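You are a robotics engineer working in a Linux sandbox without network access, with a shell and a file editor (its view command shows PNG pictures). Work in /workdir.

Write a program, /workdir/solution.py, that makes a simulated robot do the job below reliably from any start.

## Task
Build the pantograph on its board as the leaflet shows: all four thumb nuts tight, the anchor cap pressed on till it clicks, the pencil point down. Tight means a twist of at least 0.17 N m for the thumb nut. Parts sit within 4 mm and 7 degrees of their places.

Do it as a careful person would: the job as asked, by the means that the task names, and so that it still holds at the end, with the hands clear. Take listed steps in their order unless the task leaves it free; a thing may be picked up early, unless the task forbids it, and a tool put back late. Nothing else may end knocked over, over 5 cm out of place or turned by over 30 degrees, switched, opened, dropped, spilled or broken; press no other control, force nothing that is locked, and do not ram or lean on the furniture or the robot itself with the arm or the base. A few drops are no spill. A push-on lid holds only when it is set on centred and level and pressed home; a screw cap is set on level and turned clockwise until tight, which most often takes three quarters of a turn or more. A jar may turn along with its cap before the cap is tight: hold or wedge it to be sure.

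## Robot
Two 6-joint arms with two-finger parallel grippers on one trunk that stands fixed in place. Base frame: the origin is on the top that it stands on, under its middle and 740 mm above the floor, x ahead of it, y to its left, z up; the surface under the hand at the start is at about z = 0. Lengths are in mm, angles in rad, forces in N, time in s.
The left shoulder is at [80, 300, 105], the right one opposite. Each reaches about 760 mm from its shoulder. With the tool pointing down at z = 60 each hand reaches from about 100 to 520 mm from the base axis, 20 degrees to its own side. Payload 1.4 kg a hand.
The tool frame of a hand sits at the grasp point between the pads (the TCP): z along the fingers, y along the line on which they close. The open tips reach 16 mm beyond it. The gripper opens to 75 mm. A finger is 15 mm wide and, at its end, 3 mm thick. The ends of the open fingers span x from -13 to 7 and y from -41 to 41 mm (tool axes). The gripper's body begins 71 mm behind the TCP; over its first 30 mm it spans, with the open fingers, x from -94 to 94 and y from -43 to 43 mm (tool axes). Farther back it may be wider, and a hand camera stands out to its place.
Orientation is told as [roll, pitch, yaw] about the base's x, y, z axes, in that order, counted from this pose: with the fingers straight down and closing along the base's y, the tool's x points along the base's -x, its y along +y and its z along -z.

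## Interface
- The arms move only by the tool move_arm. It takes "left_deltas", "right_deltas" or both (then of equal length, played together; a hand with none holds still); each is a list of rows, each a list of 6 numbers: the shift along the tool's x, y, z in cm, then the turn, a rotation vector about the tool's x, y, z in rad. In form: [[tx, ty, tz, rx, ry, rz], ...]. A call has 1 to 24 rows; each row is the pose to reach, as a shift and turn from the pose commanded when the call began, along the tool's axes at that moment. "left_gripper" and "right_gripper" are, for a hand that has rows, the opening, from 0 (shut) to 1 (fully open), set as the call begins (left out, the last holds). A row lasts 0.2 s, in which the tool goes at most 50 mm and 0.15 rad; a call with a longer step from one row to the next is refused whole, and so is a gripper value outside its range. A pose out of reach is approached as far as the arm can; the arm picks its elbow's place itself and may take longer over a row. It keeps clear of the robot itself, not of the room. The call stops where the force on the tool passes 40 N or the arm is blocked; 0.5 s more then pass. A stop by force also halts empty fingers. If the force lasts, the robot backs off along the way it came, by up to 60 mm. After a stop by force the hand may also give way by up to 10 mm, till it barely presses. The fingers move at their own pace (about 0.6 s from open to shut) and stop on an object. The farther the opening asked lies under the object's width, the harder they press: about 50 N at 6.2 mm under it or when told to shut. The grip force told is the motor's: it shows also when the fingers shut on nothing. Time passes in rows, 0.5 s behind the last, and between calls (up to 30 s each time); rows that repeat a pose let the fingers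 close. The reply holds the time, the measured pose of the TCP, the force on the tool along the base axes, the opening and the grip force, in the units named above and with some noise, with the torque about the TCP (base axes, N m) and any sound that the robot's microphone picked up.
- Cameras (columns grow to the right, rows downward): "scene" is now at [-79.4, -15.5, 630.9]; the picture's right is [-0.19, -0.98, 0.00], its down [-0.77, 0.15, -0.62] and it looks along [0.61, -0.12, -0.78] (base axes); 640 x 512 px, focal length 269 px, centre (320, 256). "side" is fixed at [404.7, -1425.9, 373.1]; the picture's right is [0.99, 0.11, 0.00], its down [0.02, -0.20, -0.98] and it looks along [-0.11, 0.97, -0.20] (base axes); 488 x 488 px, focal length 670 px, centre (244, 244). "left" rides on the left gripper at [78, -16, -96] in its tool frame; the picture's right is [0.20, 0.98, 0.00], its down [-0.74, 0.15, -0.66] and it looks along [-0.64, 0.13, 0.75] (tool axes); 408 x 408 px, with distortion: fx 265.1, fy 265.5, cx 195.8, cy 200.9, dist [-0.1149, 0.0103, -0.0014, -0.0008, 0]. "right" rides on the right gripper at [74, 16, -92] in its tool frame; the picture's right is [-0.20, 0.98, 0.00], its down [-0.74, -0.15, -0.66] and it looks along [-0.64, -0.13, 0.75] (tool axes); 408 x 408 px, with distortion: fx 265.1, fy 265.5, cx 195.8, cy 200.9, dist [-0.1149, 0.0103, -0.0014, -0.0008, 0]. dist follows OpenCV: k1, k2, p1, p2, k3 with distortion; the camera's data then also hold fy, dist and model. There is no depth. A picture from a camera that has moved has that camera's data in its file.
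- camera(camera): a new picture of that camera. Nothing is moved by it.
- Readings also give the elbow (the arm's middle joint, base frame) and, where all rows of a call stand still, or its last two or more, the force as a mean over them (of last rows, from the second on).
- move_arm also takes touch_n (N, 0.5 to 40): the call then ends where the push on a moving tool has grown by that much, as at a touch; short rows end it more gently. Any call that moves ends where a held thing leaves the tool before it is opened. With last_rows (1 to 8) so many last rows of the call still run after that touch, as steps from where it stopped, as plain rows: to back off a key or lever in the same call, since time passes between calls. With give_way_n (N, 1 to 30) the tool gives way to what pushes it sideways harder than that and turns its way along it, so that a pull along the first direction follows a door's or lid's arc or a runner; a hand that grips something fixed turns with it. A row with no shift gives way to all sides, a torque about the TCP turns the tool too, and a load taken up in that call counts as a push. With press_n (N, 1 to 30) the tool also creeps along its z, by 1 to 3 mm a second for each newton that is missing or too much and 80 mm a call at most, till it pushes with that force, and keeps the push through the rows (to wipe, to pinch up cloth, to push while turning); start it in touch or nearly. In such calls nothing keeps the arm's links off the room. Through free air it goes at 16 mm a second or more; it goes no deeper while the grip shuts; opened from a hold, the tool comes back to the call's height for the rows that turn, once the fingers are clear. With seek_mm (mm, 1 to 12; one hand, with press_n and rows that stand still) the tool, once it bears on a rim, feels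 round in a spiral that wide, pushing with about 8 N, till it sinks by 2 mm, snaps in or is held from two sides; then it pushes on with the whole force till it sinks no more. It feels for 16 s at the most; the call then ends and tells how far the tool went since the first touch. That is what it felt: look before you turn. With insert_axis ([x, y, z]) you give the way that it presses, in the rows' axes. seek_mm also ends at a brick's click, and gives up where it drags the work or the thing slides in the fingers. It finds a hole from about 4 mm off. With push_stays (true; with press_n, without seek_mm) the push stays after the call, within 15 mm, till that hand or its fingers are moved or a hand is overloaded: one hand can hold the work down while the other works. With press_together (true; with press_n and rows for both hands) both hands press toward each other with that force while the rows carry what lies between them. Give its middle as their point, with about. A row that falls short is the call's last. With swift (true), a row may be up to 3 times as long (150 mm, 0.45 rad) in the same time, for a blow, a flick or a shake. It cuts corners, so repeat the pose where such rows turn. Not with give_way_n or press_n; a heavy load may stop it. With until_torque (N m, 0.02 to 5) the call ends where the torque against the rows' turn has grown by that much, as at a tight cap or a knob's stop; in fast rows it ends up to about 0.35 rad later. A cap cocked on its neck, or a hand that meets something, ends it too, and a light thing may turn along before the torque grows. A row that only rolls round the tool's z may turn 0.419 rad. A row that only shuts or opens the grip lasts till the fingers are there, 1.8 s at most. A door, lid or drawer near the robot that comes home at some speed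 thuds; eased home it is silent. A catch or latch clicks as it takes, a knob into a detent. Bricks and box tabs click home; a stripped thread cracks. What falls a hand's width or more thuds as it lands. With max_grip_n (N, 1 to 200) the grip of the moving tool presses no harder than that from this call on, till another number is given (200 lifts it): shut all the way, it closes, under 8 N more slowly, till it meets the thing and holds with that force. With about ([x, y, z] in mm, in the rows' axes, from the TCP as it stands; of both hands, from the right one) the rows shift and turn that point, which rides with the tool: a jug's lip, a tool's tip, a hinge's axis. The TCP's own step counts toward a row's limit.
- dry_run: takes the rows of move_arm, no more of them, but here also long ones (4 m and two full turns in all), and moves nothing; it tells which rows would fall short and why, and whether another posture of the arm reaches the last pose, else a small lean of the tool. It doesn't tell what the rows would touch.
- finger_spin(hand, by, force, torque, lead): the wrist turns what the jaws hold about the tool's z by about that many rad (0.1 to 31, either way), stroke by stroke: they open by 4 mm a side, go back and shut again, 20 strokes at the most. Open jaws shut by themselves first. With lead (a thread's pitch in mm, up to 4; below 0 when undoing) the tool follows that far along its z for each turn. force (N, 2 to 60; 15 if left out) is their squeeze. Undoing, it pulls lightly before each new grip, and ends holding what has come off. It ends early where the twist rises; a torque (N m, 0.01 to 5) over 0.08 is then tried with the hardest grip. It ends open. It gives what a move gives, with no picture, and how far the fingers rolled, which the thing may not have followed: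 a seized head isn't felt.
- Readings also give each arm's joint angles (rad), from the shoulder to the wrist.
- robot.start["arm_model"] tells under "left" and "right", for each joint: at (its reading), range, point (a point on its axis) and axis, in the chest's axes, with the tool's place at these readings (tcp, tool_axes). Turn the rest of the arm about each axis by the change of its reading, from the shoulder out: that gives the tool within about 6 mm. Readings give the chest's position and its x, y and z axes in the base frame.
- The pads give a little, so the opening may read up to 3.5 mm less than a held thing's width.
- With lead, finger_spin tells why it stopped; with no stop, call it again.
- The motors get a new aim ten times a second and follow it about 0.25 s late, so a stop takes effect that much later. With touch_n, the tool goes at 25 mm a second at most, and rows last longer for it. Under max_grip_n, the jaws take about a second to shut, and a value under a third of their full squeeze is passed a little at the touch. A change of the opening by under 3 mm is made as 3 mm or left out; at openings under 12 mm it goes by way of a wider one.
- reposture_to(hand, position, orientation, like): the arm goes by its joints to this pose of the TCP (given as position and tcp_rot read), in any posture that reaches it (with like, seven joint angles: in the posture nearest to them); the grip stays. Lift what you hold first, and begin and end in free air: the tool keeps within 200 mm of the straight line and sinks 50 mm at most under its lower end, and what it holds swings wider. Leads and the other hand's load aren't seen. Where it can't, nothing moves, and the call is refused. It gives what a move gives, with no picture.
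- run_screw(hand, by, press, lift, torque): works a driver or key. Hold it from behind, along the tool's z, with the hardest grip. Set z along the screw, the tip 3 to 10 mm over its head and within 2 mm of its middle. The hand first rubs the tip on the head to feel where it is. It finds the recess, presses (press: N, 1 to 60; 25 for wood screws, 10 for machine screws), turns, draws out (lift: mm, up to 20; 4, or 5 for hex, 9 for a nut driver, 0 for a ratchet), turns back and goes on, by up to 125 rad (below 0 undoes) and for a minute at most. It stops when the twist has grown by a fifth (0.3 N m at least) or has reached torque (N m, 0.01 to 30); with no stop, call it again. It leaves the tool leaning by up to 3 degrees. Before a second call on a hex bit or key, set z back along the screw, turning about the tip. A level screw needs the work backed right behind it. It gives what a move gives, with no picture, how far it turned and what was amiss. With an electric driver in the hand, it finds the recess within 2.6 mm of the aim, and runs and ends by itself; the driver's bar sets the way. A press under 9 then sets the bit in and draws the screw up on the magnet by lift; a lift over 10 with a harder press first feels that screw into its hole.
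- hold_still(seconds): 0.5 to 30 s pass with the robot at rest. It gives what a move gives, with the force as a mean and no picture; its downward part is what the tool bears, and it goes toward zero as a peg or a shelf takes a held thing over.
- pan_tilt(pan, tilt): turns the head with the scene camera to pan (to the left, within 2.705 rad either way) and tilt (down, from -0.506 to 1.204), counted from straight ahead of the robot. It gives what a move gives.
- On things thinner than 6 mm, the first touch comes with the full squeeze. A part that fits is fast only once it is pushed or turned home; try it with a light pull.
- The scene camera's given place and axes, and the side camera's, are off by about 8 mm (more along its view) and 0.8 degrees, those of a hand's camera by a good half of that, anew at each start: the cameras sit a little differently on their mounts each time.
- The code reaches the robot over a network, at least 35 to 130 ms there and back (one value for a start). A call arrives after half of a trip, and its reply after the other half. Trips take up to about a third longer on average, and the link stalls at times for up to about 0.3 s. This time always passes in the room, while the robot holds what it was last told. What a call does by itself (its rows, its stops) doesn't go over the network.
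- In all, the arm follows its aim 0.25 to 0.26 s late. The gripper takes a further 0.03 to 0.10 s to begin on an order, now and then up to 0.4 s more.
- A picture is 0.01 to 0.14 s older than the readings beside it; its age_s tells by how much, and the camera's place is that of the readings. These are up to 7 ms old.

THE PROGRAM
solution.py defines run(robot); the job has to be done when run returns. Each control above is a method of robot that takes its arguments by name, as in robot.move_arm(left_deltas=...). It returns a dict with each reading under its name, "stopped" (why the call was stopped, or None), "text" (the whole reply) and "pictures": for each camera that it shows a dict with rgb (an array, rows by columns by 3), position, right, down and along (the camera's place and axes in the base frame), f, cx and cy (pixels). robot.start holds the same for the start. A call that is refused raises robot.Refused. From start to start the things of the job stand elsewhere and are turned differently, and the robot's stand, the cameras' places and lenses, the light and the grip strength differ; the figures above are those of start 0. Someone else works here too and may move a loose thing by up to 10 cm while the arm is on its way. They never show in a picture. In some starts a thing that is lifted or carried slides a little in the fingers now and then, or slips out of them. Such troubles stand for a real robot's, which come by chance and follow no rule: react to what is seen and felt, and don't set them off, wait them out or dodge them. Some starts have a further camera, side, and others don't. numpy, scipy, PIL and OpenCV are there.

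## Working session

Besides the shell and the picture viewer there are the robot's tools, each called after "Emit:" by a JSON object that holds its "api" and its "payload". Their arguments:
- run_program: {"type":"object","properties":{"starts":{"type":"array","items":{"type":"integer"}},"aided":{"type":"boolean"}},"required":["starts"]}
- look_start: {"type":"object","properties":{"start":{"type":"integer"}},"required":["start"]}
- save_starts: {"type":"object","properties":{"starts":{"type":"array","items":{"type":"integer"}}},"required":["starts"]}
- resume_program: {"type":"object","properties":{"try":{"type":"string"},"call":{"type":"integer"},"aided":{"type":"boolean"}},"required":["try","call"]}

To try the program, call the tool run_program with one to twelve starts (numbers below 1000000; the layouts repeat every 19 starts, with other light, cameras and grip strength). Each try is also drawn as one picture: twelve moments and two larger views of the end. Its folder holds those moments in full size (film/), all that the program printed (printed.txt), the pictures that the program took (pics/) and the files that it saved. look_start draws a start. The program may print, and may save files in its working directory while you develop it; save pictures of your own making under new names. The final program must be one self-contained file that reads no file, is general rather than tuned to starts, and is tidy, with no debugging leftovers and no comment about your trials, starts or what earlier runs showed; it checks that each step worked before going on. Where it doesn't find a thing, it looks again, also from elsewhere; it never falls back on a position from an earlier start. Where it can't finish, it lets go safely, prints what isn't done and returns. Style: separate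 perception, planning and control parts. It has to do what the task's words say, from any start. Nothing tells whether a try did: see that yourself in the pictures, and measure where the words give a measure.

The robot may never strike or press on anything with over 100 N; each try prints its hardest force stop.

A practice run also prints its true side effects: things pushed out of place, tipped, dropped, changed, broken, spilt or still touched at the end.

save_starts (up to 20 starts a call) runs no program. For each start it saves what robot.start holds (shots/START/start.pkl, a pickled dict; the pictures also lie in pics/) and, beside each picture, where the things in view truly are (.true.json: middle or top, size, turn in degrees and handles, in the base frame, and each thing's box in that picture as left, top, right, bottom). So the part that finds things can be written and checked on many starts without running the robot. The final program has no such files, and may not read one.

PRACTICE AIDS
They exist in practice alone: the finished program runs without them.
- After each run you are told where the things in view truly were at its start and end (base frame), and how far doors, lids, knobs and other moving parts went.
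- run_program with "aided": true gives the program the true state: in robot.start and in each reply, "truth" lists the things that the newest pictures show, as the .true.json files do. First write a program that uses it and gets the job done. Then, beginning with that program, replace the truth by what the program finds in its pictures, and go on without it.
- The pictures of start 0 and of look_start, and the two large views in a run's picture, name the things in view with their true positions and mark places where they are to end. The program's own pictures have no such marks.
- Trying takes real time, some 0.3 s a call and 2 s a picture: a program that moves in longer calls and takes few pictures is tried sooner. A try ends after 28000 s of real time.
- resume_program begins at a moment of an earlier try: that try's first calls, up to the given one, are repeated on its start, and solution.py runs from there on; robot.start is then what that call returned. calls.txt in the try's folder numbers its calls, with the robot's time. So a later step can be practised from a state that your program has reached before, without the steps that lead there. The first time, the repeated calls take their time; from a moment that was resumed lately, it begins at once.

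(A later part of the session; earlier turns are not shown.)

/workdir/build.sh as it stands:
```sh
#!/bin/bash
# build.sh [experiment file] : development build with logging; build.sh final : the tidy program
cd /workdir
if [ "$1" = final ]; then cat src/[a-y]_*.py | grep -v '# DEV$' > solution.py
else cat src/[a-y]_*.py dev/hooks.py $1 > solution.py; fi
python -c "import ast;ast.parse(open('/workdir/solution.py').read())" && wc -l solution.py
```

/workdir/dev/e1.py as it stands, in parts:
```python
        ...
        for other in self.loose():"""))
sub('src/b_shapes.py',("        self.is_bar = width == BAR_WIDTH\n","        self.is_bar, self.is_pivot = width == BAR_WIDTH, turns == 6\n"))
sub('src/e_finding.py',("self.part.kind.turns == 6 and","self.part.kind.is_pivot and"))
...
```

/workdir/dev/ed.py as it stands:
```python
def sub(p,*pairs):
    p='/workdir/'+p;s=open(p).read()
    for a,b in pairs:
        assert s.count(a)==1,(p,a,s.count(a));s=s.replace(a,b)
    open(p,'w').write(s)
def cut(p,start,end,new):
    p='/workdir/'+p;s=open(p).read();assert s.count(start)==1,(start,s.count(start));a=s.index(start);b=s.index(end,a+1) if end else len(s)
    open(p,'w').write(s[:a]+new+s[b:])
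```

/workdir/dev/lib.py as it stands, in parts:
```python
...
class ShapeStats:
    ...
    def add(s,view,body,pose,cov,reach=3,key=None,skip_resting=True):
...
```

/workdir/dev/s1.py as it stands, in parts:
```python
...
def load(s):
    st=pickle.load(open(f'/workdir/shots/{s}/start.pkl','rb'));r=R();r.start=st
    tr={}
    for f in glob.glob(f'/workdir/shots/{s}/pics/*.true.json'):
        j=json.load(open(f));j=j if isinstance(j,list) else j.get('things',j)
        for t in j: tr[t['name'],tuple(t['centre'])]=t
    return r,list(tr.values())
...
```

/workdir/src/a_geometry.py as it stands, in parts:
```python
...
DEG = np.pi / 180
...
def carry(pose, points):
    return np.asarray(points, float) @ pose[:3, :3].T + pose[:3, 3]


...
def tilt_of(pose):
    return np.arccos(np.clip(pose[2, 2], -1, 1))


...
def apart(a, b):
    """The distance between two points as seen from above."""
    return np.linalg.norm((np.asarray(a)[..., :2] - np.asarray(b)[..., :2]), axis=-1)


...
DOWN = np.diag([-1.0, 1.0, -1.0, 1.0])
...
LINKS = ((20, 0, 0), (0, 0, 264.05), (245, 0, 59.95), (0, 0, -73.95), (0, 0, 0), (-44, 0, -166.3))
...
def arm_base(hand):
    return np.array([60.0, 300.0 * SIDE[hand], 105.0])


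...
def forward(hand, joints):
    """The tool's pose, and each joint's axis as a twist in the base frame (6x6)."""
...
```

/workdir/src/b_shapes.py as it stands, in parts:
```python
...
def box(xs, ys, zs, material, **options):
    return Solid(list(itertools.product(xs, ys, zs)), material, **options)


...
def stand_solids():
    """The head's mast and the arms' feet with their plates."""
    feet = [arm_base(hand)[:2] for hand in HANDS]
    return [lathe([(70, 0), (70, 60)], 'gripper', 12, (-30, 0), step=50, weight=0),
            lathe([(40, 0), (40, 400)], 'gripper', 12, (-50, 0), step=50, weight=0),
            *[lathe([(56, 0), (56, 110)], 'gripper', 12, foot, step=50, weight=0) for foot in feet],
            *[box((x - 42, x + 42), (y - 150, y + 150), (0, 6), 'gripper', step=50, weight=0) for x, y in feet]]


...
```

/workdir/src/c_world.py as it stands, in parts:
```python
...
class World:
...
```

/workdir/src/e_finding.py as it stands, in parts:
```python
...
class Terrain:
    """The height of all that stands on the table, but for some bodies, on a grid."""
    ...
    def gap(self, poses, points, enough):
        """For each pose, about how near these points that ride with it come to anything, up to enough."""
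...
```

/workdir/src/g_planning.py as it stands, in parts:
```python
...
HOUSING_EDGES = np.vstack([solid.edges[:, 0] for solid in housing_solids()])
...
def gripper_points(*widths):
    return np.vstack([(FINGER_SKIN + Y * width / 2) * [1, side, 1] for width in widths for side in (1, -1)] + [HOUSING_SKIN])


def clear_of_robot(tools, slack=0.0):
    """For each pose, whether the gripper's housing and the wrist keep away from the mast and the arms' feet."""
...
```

```bash
cd /workdir/dev; cat > q7.py <<'E'
exec(open('lib.py').read())
import re,collections
D=sum([pickle.load(open(f'/workdir/runs/036_start{s}/dry.pkl','rb')) for s in (1,2)],[])
print(collections.Counter(re.sub(r'[-\d.]+','#',d[2])[:230] for d in D).most_common(12))
rows=[]
for h,q,t in D:
    T=forward(h,q)[0];H=carry(T,HOUSING_EDGES);w=carry(T,LINKS[5]);b=arm_base(h)
    plate=lambda P:np.linalg.norm(np.maximum(np.abs(P-[b[0],b[1],0])-[42,150,6],0),axis=-1).min()
    rows.append((("body" in t)+2*('short' in t and 'body' not in t),clear_of_robot(T[None])[0],apart(H,b).min(),apart(w,b),apart(H,(-10,0)).min(),apart(w,(-10,0)),plate(H),plate(carry(T,gripper_points(35))),apart(T[:3,3],b),T[2,3],tilt_of(T@DOWN)/DEG,*q))
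R=np.array(rows);np.set_printoptions(precision=1)
print(len(R),(R[:,0]==1).sum(),R[:,1].sum());print(R[(R[:,0]==1)&(R[:,1]==1)])
pickle.dump(R,open('/workdir/tmp/dry.pkl','wb'))
E
python q7.py | cut -c1-1500 | head -70
```

```text
[('every row is in reach', 1298), ('left hand would fall short: row #, # (row #: joint # at its end (# is at the shoulder); short by # mm and # rad; another posture of the arm reaches the last pose)', 18), ('right hand would fall short: row #, # (row #: joint # at its end (# is at the shoulder); short by # mm and # rad; another posture of the arm reaches the last pose)', 18), ("right hand would fall short: row # (row #: the arm would meet the robot's body; short by # mm and # rad; no clear posture reaches the last pose from here; it does with the tool turned by [#, #, #] rad about the base axes)", 16), ("left hand would fall short: row # (row #: the arm would meet the robot's body; short by # mm and # rad; no clear posture reaches the last pose from here; it does with the tool turned by [#, #, #] rad about the base axes)", 15), ("left hand would fall short: row # (row #: the arm would meet the robot's body; short by # mm and # rad; no clear posture reaches the last pose from here)", 13), ("right hand would fall short: row # (row #: the arm would meet the robot's body; short by # mm and # rad; no clear posture reaches the last pose from here)", 10), ('left hand would fall short: row #, # (row #: joint # at its end (# is at the shoulder); short by # mm and # rad; no clear posture reaches the last pose from here; it does with the tool turned by [#, #, #] rad about the base axes)', 3), ('right hand would fall short: row # (row #: joint # at its end (# is at the shoulder); short b
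1400 58 1015.0
[[  1.    1.  118.1 242.4 390.1 541.   76.4  19.1 111.5  40.   46.2   1.    0.3   0.6  -0.1   0.3   1.2]
 [  1.    1.   90.3 171.   87.4 175.   20.5  18.2 148.4  40.   44.3  -1.3   0.    1.   -0.5   0.6  -0.9]
 [  1.    1.   93.9 158.  108.2 218.8  96.1  18.  144.4  40.    0.2  -1.1  -0.4   0.9  -0.5   0.    1.1]
 [  1.    1.   97.7 201.4 404.  505.8  24.7   8.8 133.2  40.   45.7  -1.6   0.2   0.8  -0.3   0.3  -1.2]
 [  1.    1.  131.7 244.9 432.  536.1  51.1  10.8 132.6  40.   45.7  -1.8   0.3   0.6  -0.2   0.2  -0.9]
 [  1.    1.  136.1 247.5  74.2 201.3  67.2   9.8 126.7  40.   46.1  -1.1   0.3   0.6  -0.1   0.2   1.6]
 [  1.    1.  102.5 199.3  93.2 209.2  75.3  11.2 114.7  40.   30.4  -1.1  -0.    0.8  -0.2   0.2   1.5]
 [  1.    1.   94.4 154.5 104.2 235.7  93.7  17.1 147.3  40.    3.2  -1.   -0.4   0.9  -0.5  -0.1   1.1]
 [  1.    1.  105.  155.9  76.1 209.6  95.5  17.7 155.8  40.    3.    1.1  -0.4   0.9  -0.5  -0.1  -1.5]]
```

```bash
cd /workdir/dev; python - <<'E'
from ed import *
sub('src/b_shapes.py',("*[box((x - 42, x + 42), (y - 150, y + 150), (0, 6), 'gripper'","*[box((x - 57, x + 57), (y - 165, y + 165), (0, 27), 'gripper'"),
('''"""The head's mast and the arms' feet with their plates."""''','''"""The head's mast and the arms' feet, and their plates with the room that the robot keeps round them."""'''))
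E
cat > q8.py <<'E'
exec(open('lib.py').read())
D=sum([pickle.load(open(f'/workdir/runs/036_start{s}/dry.pkl','rb')) for s in (1,2)],[])
W=World();W.add('stand',stand_solids(),None,np.eye(4));T=Terrain(W)
D.append(('right',np.array([-1.35,-0.13,0.88,-0.39,0.45,-0.84]),'body'))
tools=np.array([forward(h,q)[0] for h,q,t in D]);bad=np.array(['body' in d[2] for d in D]);ok=clear_of_robot(tools);g=T.gap(tools,gripper_points(35),9)
print(ok.sum(),(ok&(g>1)).sum(),g[ok&bad],(clear_of_robot(tools,8)&(g>4)&bad).sum())
E
python q8.py; cd ..; ./build.sh
```

```text
1016 992 [-11.1   -5.75  -3.06 -14.22 -10.2  -13.22 -11.48  -3.9   -3.32   9.  ] 6
2560 solution.py
```

```bash
cd /workdir; ls; wc -l src/*; cat build.sh
```

```text
build.sh
dev
exp
old
pics
res.sh
runs
shots
solution.py
src
start0
tmp
      0 src/__pycache__
    163 src/a_geometry.py
    222 src/b_shapes.py
    179 src/c_world.py
    242 src/d_tracking.py
    289 src/e_finding.py
    230 src/f_bench.py
    287 src/g_planning.py
    246 src/h_control.py
    408 src/i_skills.py
    192 src/j_job.py
   2458 total
#!/bin/bash
# build.sh [experiment file] : development build with logging; build.sh final : the tidy program
cd /workdir
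if [ "$1" = final ]; then cat src/[a-y]_*.py | grep -v '# DEV$' > solution.py
else cat src/[a-y]_*.py dev/hooks.py $1 > solution.py; fi
python -c "import ast;ast.parse(open('/workdir/solution.py').read())" && wc -l solution.pywc: src/__pycache__: Is a directory
```

```bash
cd /workdir; ./build.sh; ls tmp/probe 2>/dev/null; cp -r src old/src_ctx10
```

```text
2560 solution.py
```

Emit:
{"api": "run_program", "payload": {"starts": [17,12,5,14,9,2], "aided": true}}

```text
start 17: the program ran to its end; ended at 2480 s after 1367 calls; force stops 0; side effects: none; picture: runs/037_start17/film.png
truly, at the start (base frame, mm): pantograph board middle [384.0, -16.0, 23.0], turned -90.0 degrees; pivot middle [241.0, -250.0, 21.0], turned 88.0 degrees; pivot middle [492.0, -278.0, 21.0], turned -157.0 degrees; pivot middle [366.0, -349.0, 34.0], turned -90.0 degrees; tracer pivot middle [366.0, -405.0, 34.0], turned -90.0 degrees; plain long bar middle [431.0, 339.0, 30.0], turned -73.0 degrees; socket bar middle [377.0, 322.0, 37.0], turned -73.0 degrees; short bar middle [324.0, 306.0, 30.0], turned -73.0 degrees; short bar middle [270.0, 290.0, 30.0], turned -73.0 degrees; thick pencil middle [437.0, -349.0, 44.0], turned -90.0 degrees; thumb nut middle [382.0, -231.0, 25.0], turned 75.0 degrees; thumb nut middle [280.0, -465.0, 7.0], turned -43.0 degrees; thumb nut middle [492.0, -393.0, 7.0], turned 83.0 degrees; thumb nut middle [376.0, -290.0, 25.0], turned -55.0 degrees; anchor cap middle [486.0, -244.0, 9.0], turned 96.0 degrees; bar board middle [350.0, 314.0, 13.0], turned -73.0 degrees
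truly, at the end (base frame, mm): pantograph board middle [363.0, -27.0, 23.0], turned -82.0 degrees; pivot middle [377.0, -93.0, 32.0], turned 92.0 degrees; pivot middle [359.0, 40.0, 32.0], turned -149.0 degrees; pivot middle [434.0, -17.0, 32.0], turned 156.0 degrees; tracer pivot middle [301.0, -35.0, 32.0], turned -29.0 degrees; plain long bar middle [359.0, 40.0, 33.0], turned -37.0 degrees; socket bar middle [377.0, -93.0, 48.0], turned -128.0 degrees; short bar middle [330.0, 3.0, 41.0], turned 52.0 degrees; short bar middle [339.0, -64.0, 33.0], turned -38.0 degrees; thick pencil middle [319.0, -168.0, 60.0], turned -70.0 degrees; thumb nut middle [301.0, -35.0, 52.0], turned -175.0 degrees; thumb nut middle [434.0, -17.0, 52.0], turned 75.0 degrees; thumb nut middle [377.0, -93.0, 52.0], turned 179.0 degrees; thumb nut middle [359.0, 40.0, 52.0], turned 17.0 degrees; anchor cap middle [283.0, 98.0, 46.0], turned -151.0 degrees; blue drape middle [365.0, 563.0, 18.0], its own corners [[331.0, 576.0, 1.0], [266.0, 503.0, 19.0], [424.0, 551.0, 1.0], [385.0, 647.0, 1.0]], 28% lying open
113 DONE pivot in the left pocket 0
176 DONE pivot in the top pocket 0
260 DONE pivot in the right pocket 0
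306 DONE pivot in the tracer pocket 0
371 DONE plain long bar from the anchor to the top place 0
424 DONE short bar from the tracer to the right place 0
542 DONE socket bar from the top to the pencil place 0
599 DONE short bar from the left to the tracer place 0
993 DONE thumb nut on the left pivot 0
1494 DONE thumb nut on the top pivot 0
1871 DONE thumb nut on the right pivot 0
2271 DONE thumb nut on the tracer pivot 0
2328 SETBACK the anchor cap has not clicked
2410 DONE anchor cap 1
2471 DONE pencil in its socket 0

start 12: the program ran to its end; ended at 2618 s after 1417 calls; force stops 0; side effects: none; picture: runs/037_start12/film.png
truly, at the start (base frame, mm): pantograph board middle [346.0, -67.0, 23.0], turned -90.0 degrees; pivot middle [356.0, -306.0, 34.0], turned -94.0 degrees; pivot middle [280.0, -520.0, 21.0], turned -69.0 degrees; pivot middle [348.0, -418.0, 34.0], turned -94.0 degrees; tracer pivot middle [345.0, -474.0, 34.0], turned -94.0 degrees; plain long bar middle [427.0, 270.0, 30.0], turned -80.0 degrees; socket bar middle [372.0, 261.0, 37.0], turned -80.0 degrees; short bar middle [317.0, 251.0, 30.0], turned -80.0 degrees; short bar middle [262.0, 242.0, 30.0], turned -80.0 degrees; thick pencil middle [419.0, -423.0, 44.0], turned -94.0 degrees; thumb nut middle [233.0, -303.0, 12.0], turned -92.0 degrees; thumb nut middle [457.0, -513.0, 11.0], turned -68.0 degrees; thumb nut middle [250.0, -414.0, 25.0], turned 46.0 degrees; thumb nut middle [296.0, -475.0, 25.0], turned -70.0 degrees; anchor cap middle [394.0, -347.0, 27.0], turned 99.0 degrees; bar board middle [344.0, 256.0, 13.0], turned -80.0 degrees
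truly, at the end (base frame, mm): pantograph board middle [346.0, -67.0, 23.0], turned -90.0 degrees; pivot middle [352.0, -134.0, 32.0], turned -96.0 degrees; pivot middle [351.0, 0.0, 32.0], turned -34.0 degrees; pivot middle [418.0, -66.0, 32.0], turned -96.0 degrees; tracer pivot middle [284.0, -67.0, 32.0], turned -36.0 degrees; plain long bar middle [351.0, 1.0, 33.0], turned -45.0 degrees; socket bar middle [351.0, -134.0, 48.0], turned -135.0 degrees; short bar middle [318.0, -100.0, 33.0], turned -45.0 degrees; short bar middle [318.0, -33.0, 41.0], turned -135.0 degrees; thick pencil middle [285.0, -201.0, 60.0], turned -39.0 degrees; thumb nut middle [352.0, -134.0, 52.0], turned 19.0 degrees; thumb nut middle [284.0, -67.0, 52.0], turned 24.0 degrees; thumb nut middle [351.0, 0.0, 52.0], turned -167.0 degrees; thumb nut middle [418.0, -66.0, 52.0], turned 63.0 degrees; anchor cap middle [283.0, 67.0, 46.0], turned 77.0 degrees; blue drape middle [365.0, 513.0, 18.0], its own corners [[331.0, 526.0, 1.0], [266.0, 453.0, 19.0], [424.0, 501.0, 1.0], [385.0, 597.0, 1.0]], 28% lying open
98 NOT IN black pivot
112 DONE pivot in the left pocket 0
161 DONE pivot in the top pocket 0
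204 DONE pivot in the right pocket 0
267 DONE pivot in the tracer pocket 0
332 DONE plain long bar from the anchor to the top place 0
383 DONE short bar from the tracer to the right place 0
498 DONE socket bar from the top to the pencil place 0
562 DONE short bar from the left to the tracer place 0
998 DONE thumb nut on the left pivot 0
1419 DONE thumb nut on the top pivot 0
2052 DONE thumb nut on the right pivot 0
2497 DONE thumb nut on the tracer pivot 0
2549 DONE anchor cap 0
2609 DONE pencil in its socket 0

start 5: the program ran to its end; ended at 2534 s after 1328 calls; force stops 0; side effects: none; picture: runs/037_start5/film.png
truly, at the start (base frame, mm): pantograph board middle [376.0, 142.0, 23.0], turned -91.0 degrees; pivot middle [380.0, -101.0, 34.0], turned -90.0 degrees; pivot middle [497.0, -220.0, 21.0], turned -39.0 degrees; pivot middle [339.0, -315.0, 21.0], turned 30.0 degrees; tracer pivot middle [380.0, -269.0, 34.0], turned -90.0 degrees; plain long bar middle [420.0, 475.0, 30.0], turned -92.0 degrees; socket bar middle [364.0, 477.0, 37.0], turned -92.0 degrees; short bar middle [308.0, 479.0, 30.0], turned -92.0 degrees; short bar middle [252.0, 480.0, 30.0], turned -92.0 degrees; thick pencil middle [451.0, -214.0, 44.0], turned -90.0 degrees; thumb nut middle [283.0, -89.0, 25.0], turned -32.0 degrees; thumb nut middle [388.0, -179.0, 25.0], turned -95.0 degrees; thumb nut middle [443.0, -90.0, 25.0], turned -146.0 degrees; thumb nut middle [483.0, -273.0, 25.0], turned -147.0 degrees; anchor cap middle [317.0, -205.0, 27.0], turned 39.0 degrees; bar board middle [336.0, 478.0, 13.0], turned -92.0 degrees
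truly, at the end (base frame, mm): pantograph board middle [376.0, 142.0, 23.0], turned -91.0 degrees; pivot middle [382.0, 209.0, 32.0], turned -97.0 degrees; pivot middle [380.0, 75.0, 32.0], turned -157.0 degrees; pivot middle [448.0, 141.0, 32.0], turned -97.0 degrees; tracer pivot middle [314.0, 143.0, 32.0], turned -97.0 degrees; plain long bar middle [382.0, 209.0, 33.0], turned 134.0 degrees; socket bar middle [380.0, 75.0, 48.0], turned -136.0 degrees; short bar middle [348.0, 176.0, 41.0], turned -136.0 degrees; short bar middle [347.0, 109.0, 33.0], turned 134.0 degrees; thick pencil middle [312.0, 10.0, 60.0], turned -40.0 degrees; thumb nut middle [448.0, 141.0, 52.0], turned -16.0 degrees; thumb nut middle [382.0, 209.0, 52.0], turned 75.0 degrees; thumb nut middle [380.0, 75.0, 52.0], turned -110.0 degrees; thumb nut middle [314.0, 143.0, 52.0], turned -94.0 degrees; anchor cap middle [316.0, 278.0, 46.0], turned 167.0 degrees; bar board middle [336.0, 478.0, 13.0], turned -92.0 degrees
128 DONE pivot in the left pocket 0
250 DONE pivot in the top pocket 0
344 DONE pivot in the right pocket 0
404 DONE pivot in the tracer pocket 0
475 DONE plain long bar from the anchor to the top place 0
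525 DONE short bar from the tracer to the right place 0
575 DONE socket bar from the top to the pencil place 0
632 DONE short bar from the left to the tracer place 0
1098 DONE thumb nut on the left pivot 0
1501 DONE thumb nut on the top pivot 0
1908 DONE thumb nut on the right pivot 0
2323 DONE thumb nut on the tracer pivot 0
2456 DONE anchor cap 0
2524 DONE pencil in its socket 0

start 14: the program ran to its end; ended at 3320 s after 1676 calls; force stops 0; side effects: none; picture: runs/037_start14/film.png
truly, at the start (base frame, mm): pantograph board middle [301.0, 25.0, 23.0], turned -93.0 degrees; pivot middle [316.0, -200.0, 34.0], turned -87.0 degrees; pivot middle [450.0, -350.0, 21.0], turned -38.0 degrees; pivot middle [267.0, -420.0, 21.0], turned -161.0 degrees; tracer pivot middle [387.0, -414.0, 21.0], turned 17.0 degrees; plain long bar middle [378.0, 371.0, 30.0], turned -87.0 degrees; socket bar middle [322.0, 369.0, 37.0], turned -87.0 degrees; short bar middle [266.0, 366.0, 30.0], turned -87.0 degrees; short bar middle [210.0, 364.0, 30.0], turned -87.0 degrees; thick pencil middle [391.0, -309.0, 44.0], turned -87.0 degrees; thumb nut middle [194.0, -201.0, 12.0], turned -87.0 degrees; thumb nut middle [201.0, -397.0, 11.0], turned -45.0 degrees; thumb nut middle [256.0, -277.0, 25.0], turned 25.0 degrees; thumb nut middle [382.0, -266.0, 25.0], turned -88.0 degrees; anchor cap middle [345.0, -365.0, 27.0], turned 112.0 degrees; pivot board middle [315.0, -284.0, 20.0], turned -87.0 degrees
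truly, at the end (base frame, mm): pantograph board middle [301.0, 26.0, 23.0], turned -93.0 degrees; pivot middle [373.0, 22.0, 32.0], turned -157.0 degrees; pivot middle [303.0, -42.0, 32.0], turned 21.0 degrees; pivot middle [309.0, 92.0, 32.0], turned 22.0 degrees; tracer pivot middle [239.0, 29.0, 32.0], turned 81.0 degrees; plain long bar middle [309.0, 92.0, 33.0], turned 133.0 degrees; socket bar middle [303.0, -42.0, 48.0], turned -138.0 degrees; short bar middle [274.0, 61.0, 41.0], turned 42.0 degrees; short bar middle [272.0, -7.0, 33.0], turned 132.0 degrees; thick pencil middle [233.0, -106.0, 60.0], turned -57.0 degrees; thumb nut middle [239.0, 28.0, 52.0], turned -39.0 degrees; thumb nut middle [373.0, 22.0, 52.0], turned 160.0 degrees; thumb nut middle [303.0, -42.0, 52.0], turned 155.0 degrees; thumb nut middle [309.0, 92.0, 52.0], turned -59.0 degrees; anchor cap middle [245.0, 163.0, 46.0], turned 103.0 degrees; blue drape middle [315.0, 613.0, 18.0], its own corners [[281.0, 626.0, 1.0], [216.0, 553.0, 19.0], [374.0, 601.0, 1.0], [335.0, 697.0, 1.0]], 28% lying open
105 DONE pivot in the left pocket 0
160 DONE pivot in the top pocket 0
366 SETBACK the black pivot could not be lined up
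458 DONE pivot in the right pocket 1
520 DONE pivot in the tracer pocket 0
585 DONE plain long bar from the anchor to the top place 0
646 DONE short bar from the tracer to the right place 0
701 DONE socket bar from the top to the pencil place 0
766 DONE short bar from the left to the tracer place 0
1180 DONE thumb nut on the left pivot 0
1864 DONE thumb nut on the top pivot 0
2254 DONE thumb nut on the right pivot 0
2399 SETBACK the left arm was stopped: out of reach
2544 SETBACK the left arm was stopped: out of reach
3186 DONE thumb nut on the tracer pivot 2
3249 DONE anchor cap 0
3310 DONE pencil in its socket 0

start 9: the program ran to its end; ended at 2535 s after 1377 calls; force stops 0; side effects: none; picture: runs/037_start9/film.png
truly, at the start (base frame, mm): pantograph board middle [329.0, 131.0, 23.0], turned -89.0 degrees; pivot middle [385.0, -93.0, 34.0], turned -91.0 degrees; pivot middle [384.0, -149.0, 34.0], turned -91.0 degrees; pivot middle [435.0, -312.0, 21.0], turned -115.0 degrees; tracer pivot middle [480.0, -319.0, 21.0], turned 111.0 degrees; plain long bar middle [427.0, 490.0, 30.0], turned -81.0 degrees; socket bar middle [372.0, 481.0, 37.0], turned -81.0 degrees; short bar middle [317.0, 472.0, 30.0], turned -81.0 degrees; short bar middle [262.0, 463.0, 30.0], turned -81.0 degrees; thick pencil middle [453.0, -207.0, 44.0], turned -91.0 degrees; thumb nut middle [426.0, -109.0, 25.0], turned 55.0 degrees; thumb nut middle [256.0, -287.0, 11.0], turned -119.0 degrees; thumb nut middle [377.0, -308.0, 11.0], turned 87.0 degrees; thumb nut middle [477.0, -269.0, 25.0], turned -110.0 degrees; anchor cap middle [302.0, -214.0, 27.0], turned -160.0 degrees; bar board middle [345.0, 476.0, 13.0], turned -81.0 degrees
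truly, at the end (base frame, mm): pantograph board middle [329.0, 132.0, 23.0], turned -89.0 degrees; pivot middle [401.0, 133.0, 32.0], turned -35.0 degrees; pivot middle [333.0, 199.0, 32.0], turned -35.0 degrees; pivot middle [335.0, 65.0, 32.0], turned -155.0 degrees; tracer pivot middle [267.0, 131.0, 32.0], turned 25.0 degrees; plain long bar middle [334.0, 199.0, 33.0], turned 136.0 degrees; socket bar middle [335.0, 65.0, 48.0], turned -134.0 degrees; short bar middle [300.0, 165.0, 41.0], turned -135.0 degrees; short bar middle [301.0, 98.0, 33.0], turned 136.0 degrees; thick pencil middle [269.0, -3.0, 60.0], turned -35.0 degrees; thumb nut middle [401.0, 133.0, 52.0], turned 128.0 degrees; thumb nut middle [335.0, 64.0, 52.0], turned -82.0 degrees; thumb nut middle [267.0, 131.0, 52.0], turned 18.0 degrees; thumb nut middle [333.0, 199.0, 52.0], turned 98.0 degrees; anchor cap middle [265.0, 265.0, 46.0], turned -73.0 degrees; bar board middle [345.0, 476.0, 13.0], turned -81.0 degrees
128 DONE pivot in the left pocket 0
201 DONE pivot in the top pocket 0
258 DONE pivot in the right pocket 0
314 DONE pivot in the tracer pocket 0
381 DONE plain long bar from the anchor to the top place 0
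433 DONE short bar from the tracer to the right place 0
484 DONE socket bar from the top to the pencil place 0
533 DONE short bar from the left to the tracer place 0
986 DONE thumb nut on the left pivot 0
1396 DONE thumb nut on the top pivot 0
1832 DONE thumb nut on the right pivot 0
1942 SETBACK the grip has missed
2331 DONE thumb nut on the tracer pivot 1
2460 DONE anchor cap 0
2525 DONE pencil in its socket 0

start 2: the program ran to its end; ended at 2457 s after 1310 calls; force stops 0; side effects: none; picture: runs/037_start2/film.png
truly, at the start (base frame, mm): pantograph board middle [326.0, 139.0, 23.0], turned -90.0 degrees; pivot middle [307.0, -121.0, 34.0], turned -100.0 degrees; pivot middle [297.0, -177.0, 34.0], turned -100.0 degrees; pivot middle [448.0, -208.0, 21.0], turned 86.0 degrees; tracer pivot middle [450.0, -255.0, 21.0], turned 115.0 degrees; plain long bar middle [408.0, 462.0, 30.0], turned -95.0 degrees; socket bar middle [353.0, 467.0, 37.0], turned -95.0 degrees; short bar middle [297.0, 472.0, 30.0], turned -95.0 degrees; short bar middle [241.0, 476.0, 30.0], turned -95.0 degrees; thick pencil middle [357.0, -245.0, 44.0], turned -100.0 degrees; thumb nut middle [197.0, -93.0, 25.0], turned 173.0 degrees; thumb nut middle [354.0, -142.0, 25.0], turned 137.0 degrees; thumb nut middle [343.0, -349.0, 12.0], turned -10.0 degrees; thumb nut middle [262.0, -283.0, 25.0], turned -56.0 degrees; anchor cap middle [467.0, -181.0, 9.0], turned 51.0 degrees; bar board middle [325.0, 469.0, 13.0], turned -95.0 degrees
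truly, at the end (base frame, mm): pantograph board middle [326.0, 140.0, 23.0], turned -90.0 degrees; pivot middle [398.0, 140.0, 32.0], turned -36.0 degrees; pivot middle [331.0, 207.0, 32.0], turned -156.0 degrees; tracer pivot middle [264.0, 139.0, 32.0], turned 144.0 degrees; plain long bar middle [331.0, 207.0, 33.0], turned 135.0 degrees; socket bar middle [332.0, 73.0, 48.0], turned -135.0 degrees; short bar middle [298.0, 106.0, 33.0], turned 136.0 degrees; short bar middle [298.0, 173.0, 41.0], turned -135.0 degrees; thick pencil middle [265.0, 6.0, 60.0], turned -42.0 degrees; thumb nut middle [332.0, 72.0, 52.0], turned -69.0 degrees; thumb nut middle [331.0, 207.0, 52.0], turned -152.0 degrees; thumb nut middle [264.0, 139.0, 52.0], turned -124.0 degrees; thumb nut middle [398.0, 140.0, 52.0], turned 165.0 degrees; anchor cap middle [263.0, 273.0, 46.0], turned 49.0 degrees; blue drape middle [315.0, 713.0, 18.0], its own corners [[281.0, 726.0, 1.0], [216.0, 653.0, 19.0], [374.0, 701.0, 1.0], [335.0, 797.0, 1.0]], 28% lying open; bar board middle [325.0, 469.0, 13.0], turned -95.0 degrees
160 DONE pivot in the left pocket 0
247 DONE pivot in the top pocket 0
304 DONE pivot in the right pocket 0
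378 DONE pivot in the tracer pocket 0
431 DONE plain long bar from the anchor to the top place 0
480 DONE short bar from the tracer to the right place 0
529 DONE socket bar from the top to the pencil place 0
584 DONE short bar from the left to the tracer place 0
979 DONE thumb nut on the left pivot 0
1434 DONE thumb nut on the top pivot 0
1825 DONE thumb nut on the right pivot 0
2253 DONE thumb nut on the tracer pivot 0
2384 DONE anchor cap 0
2447 DONE pencil in its socket 0
```

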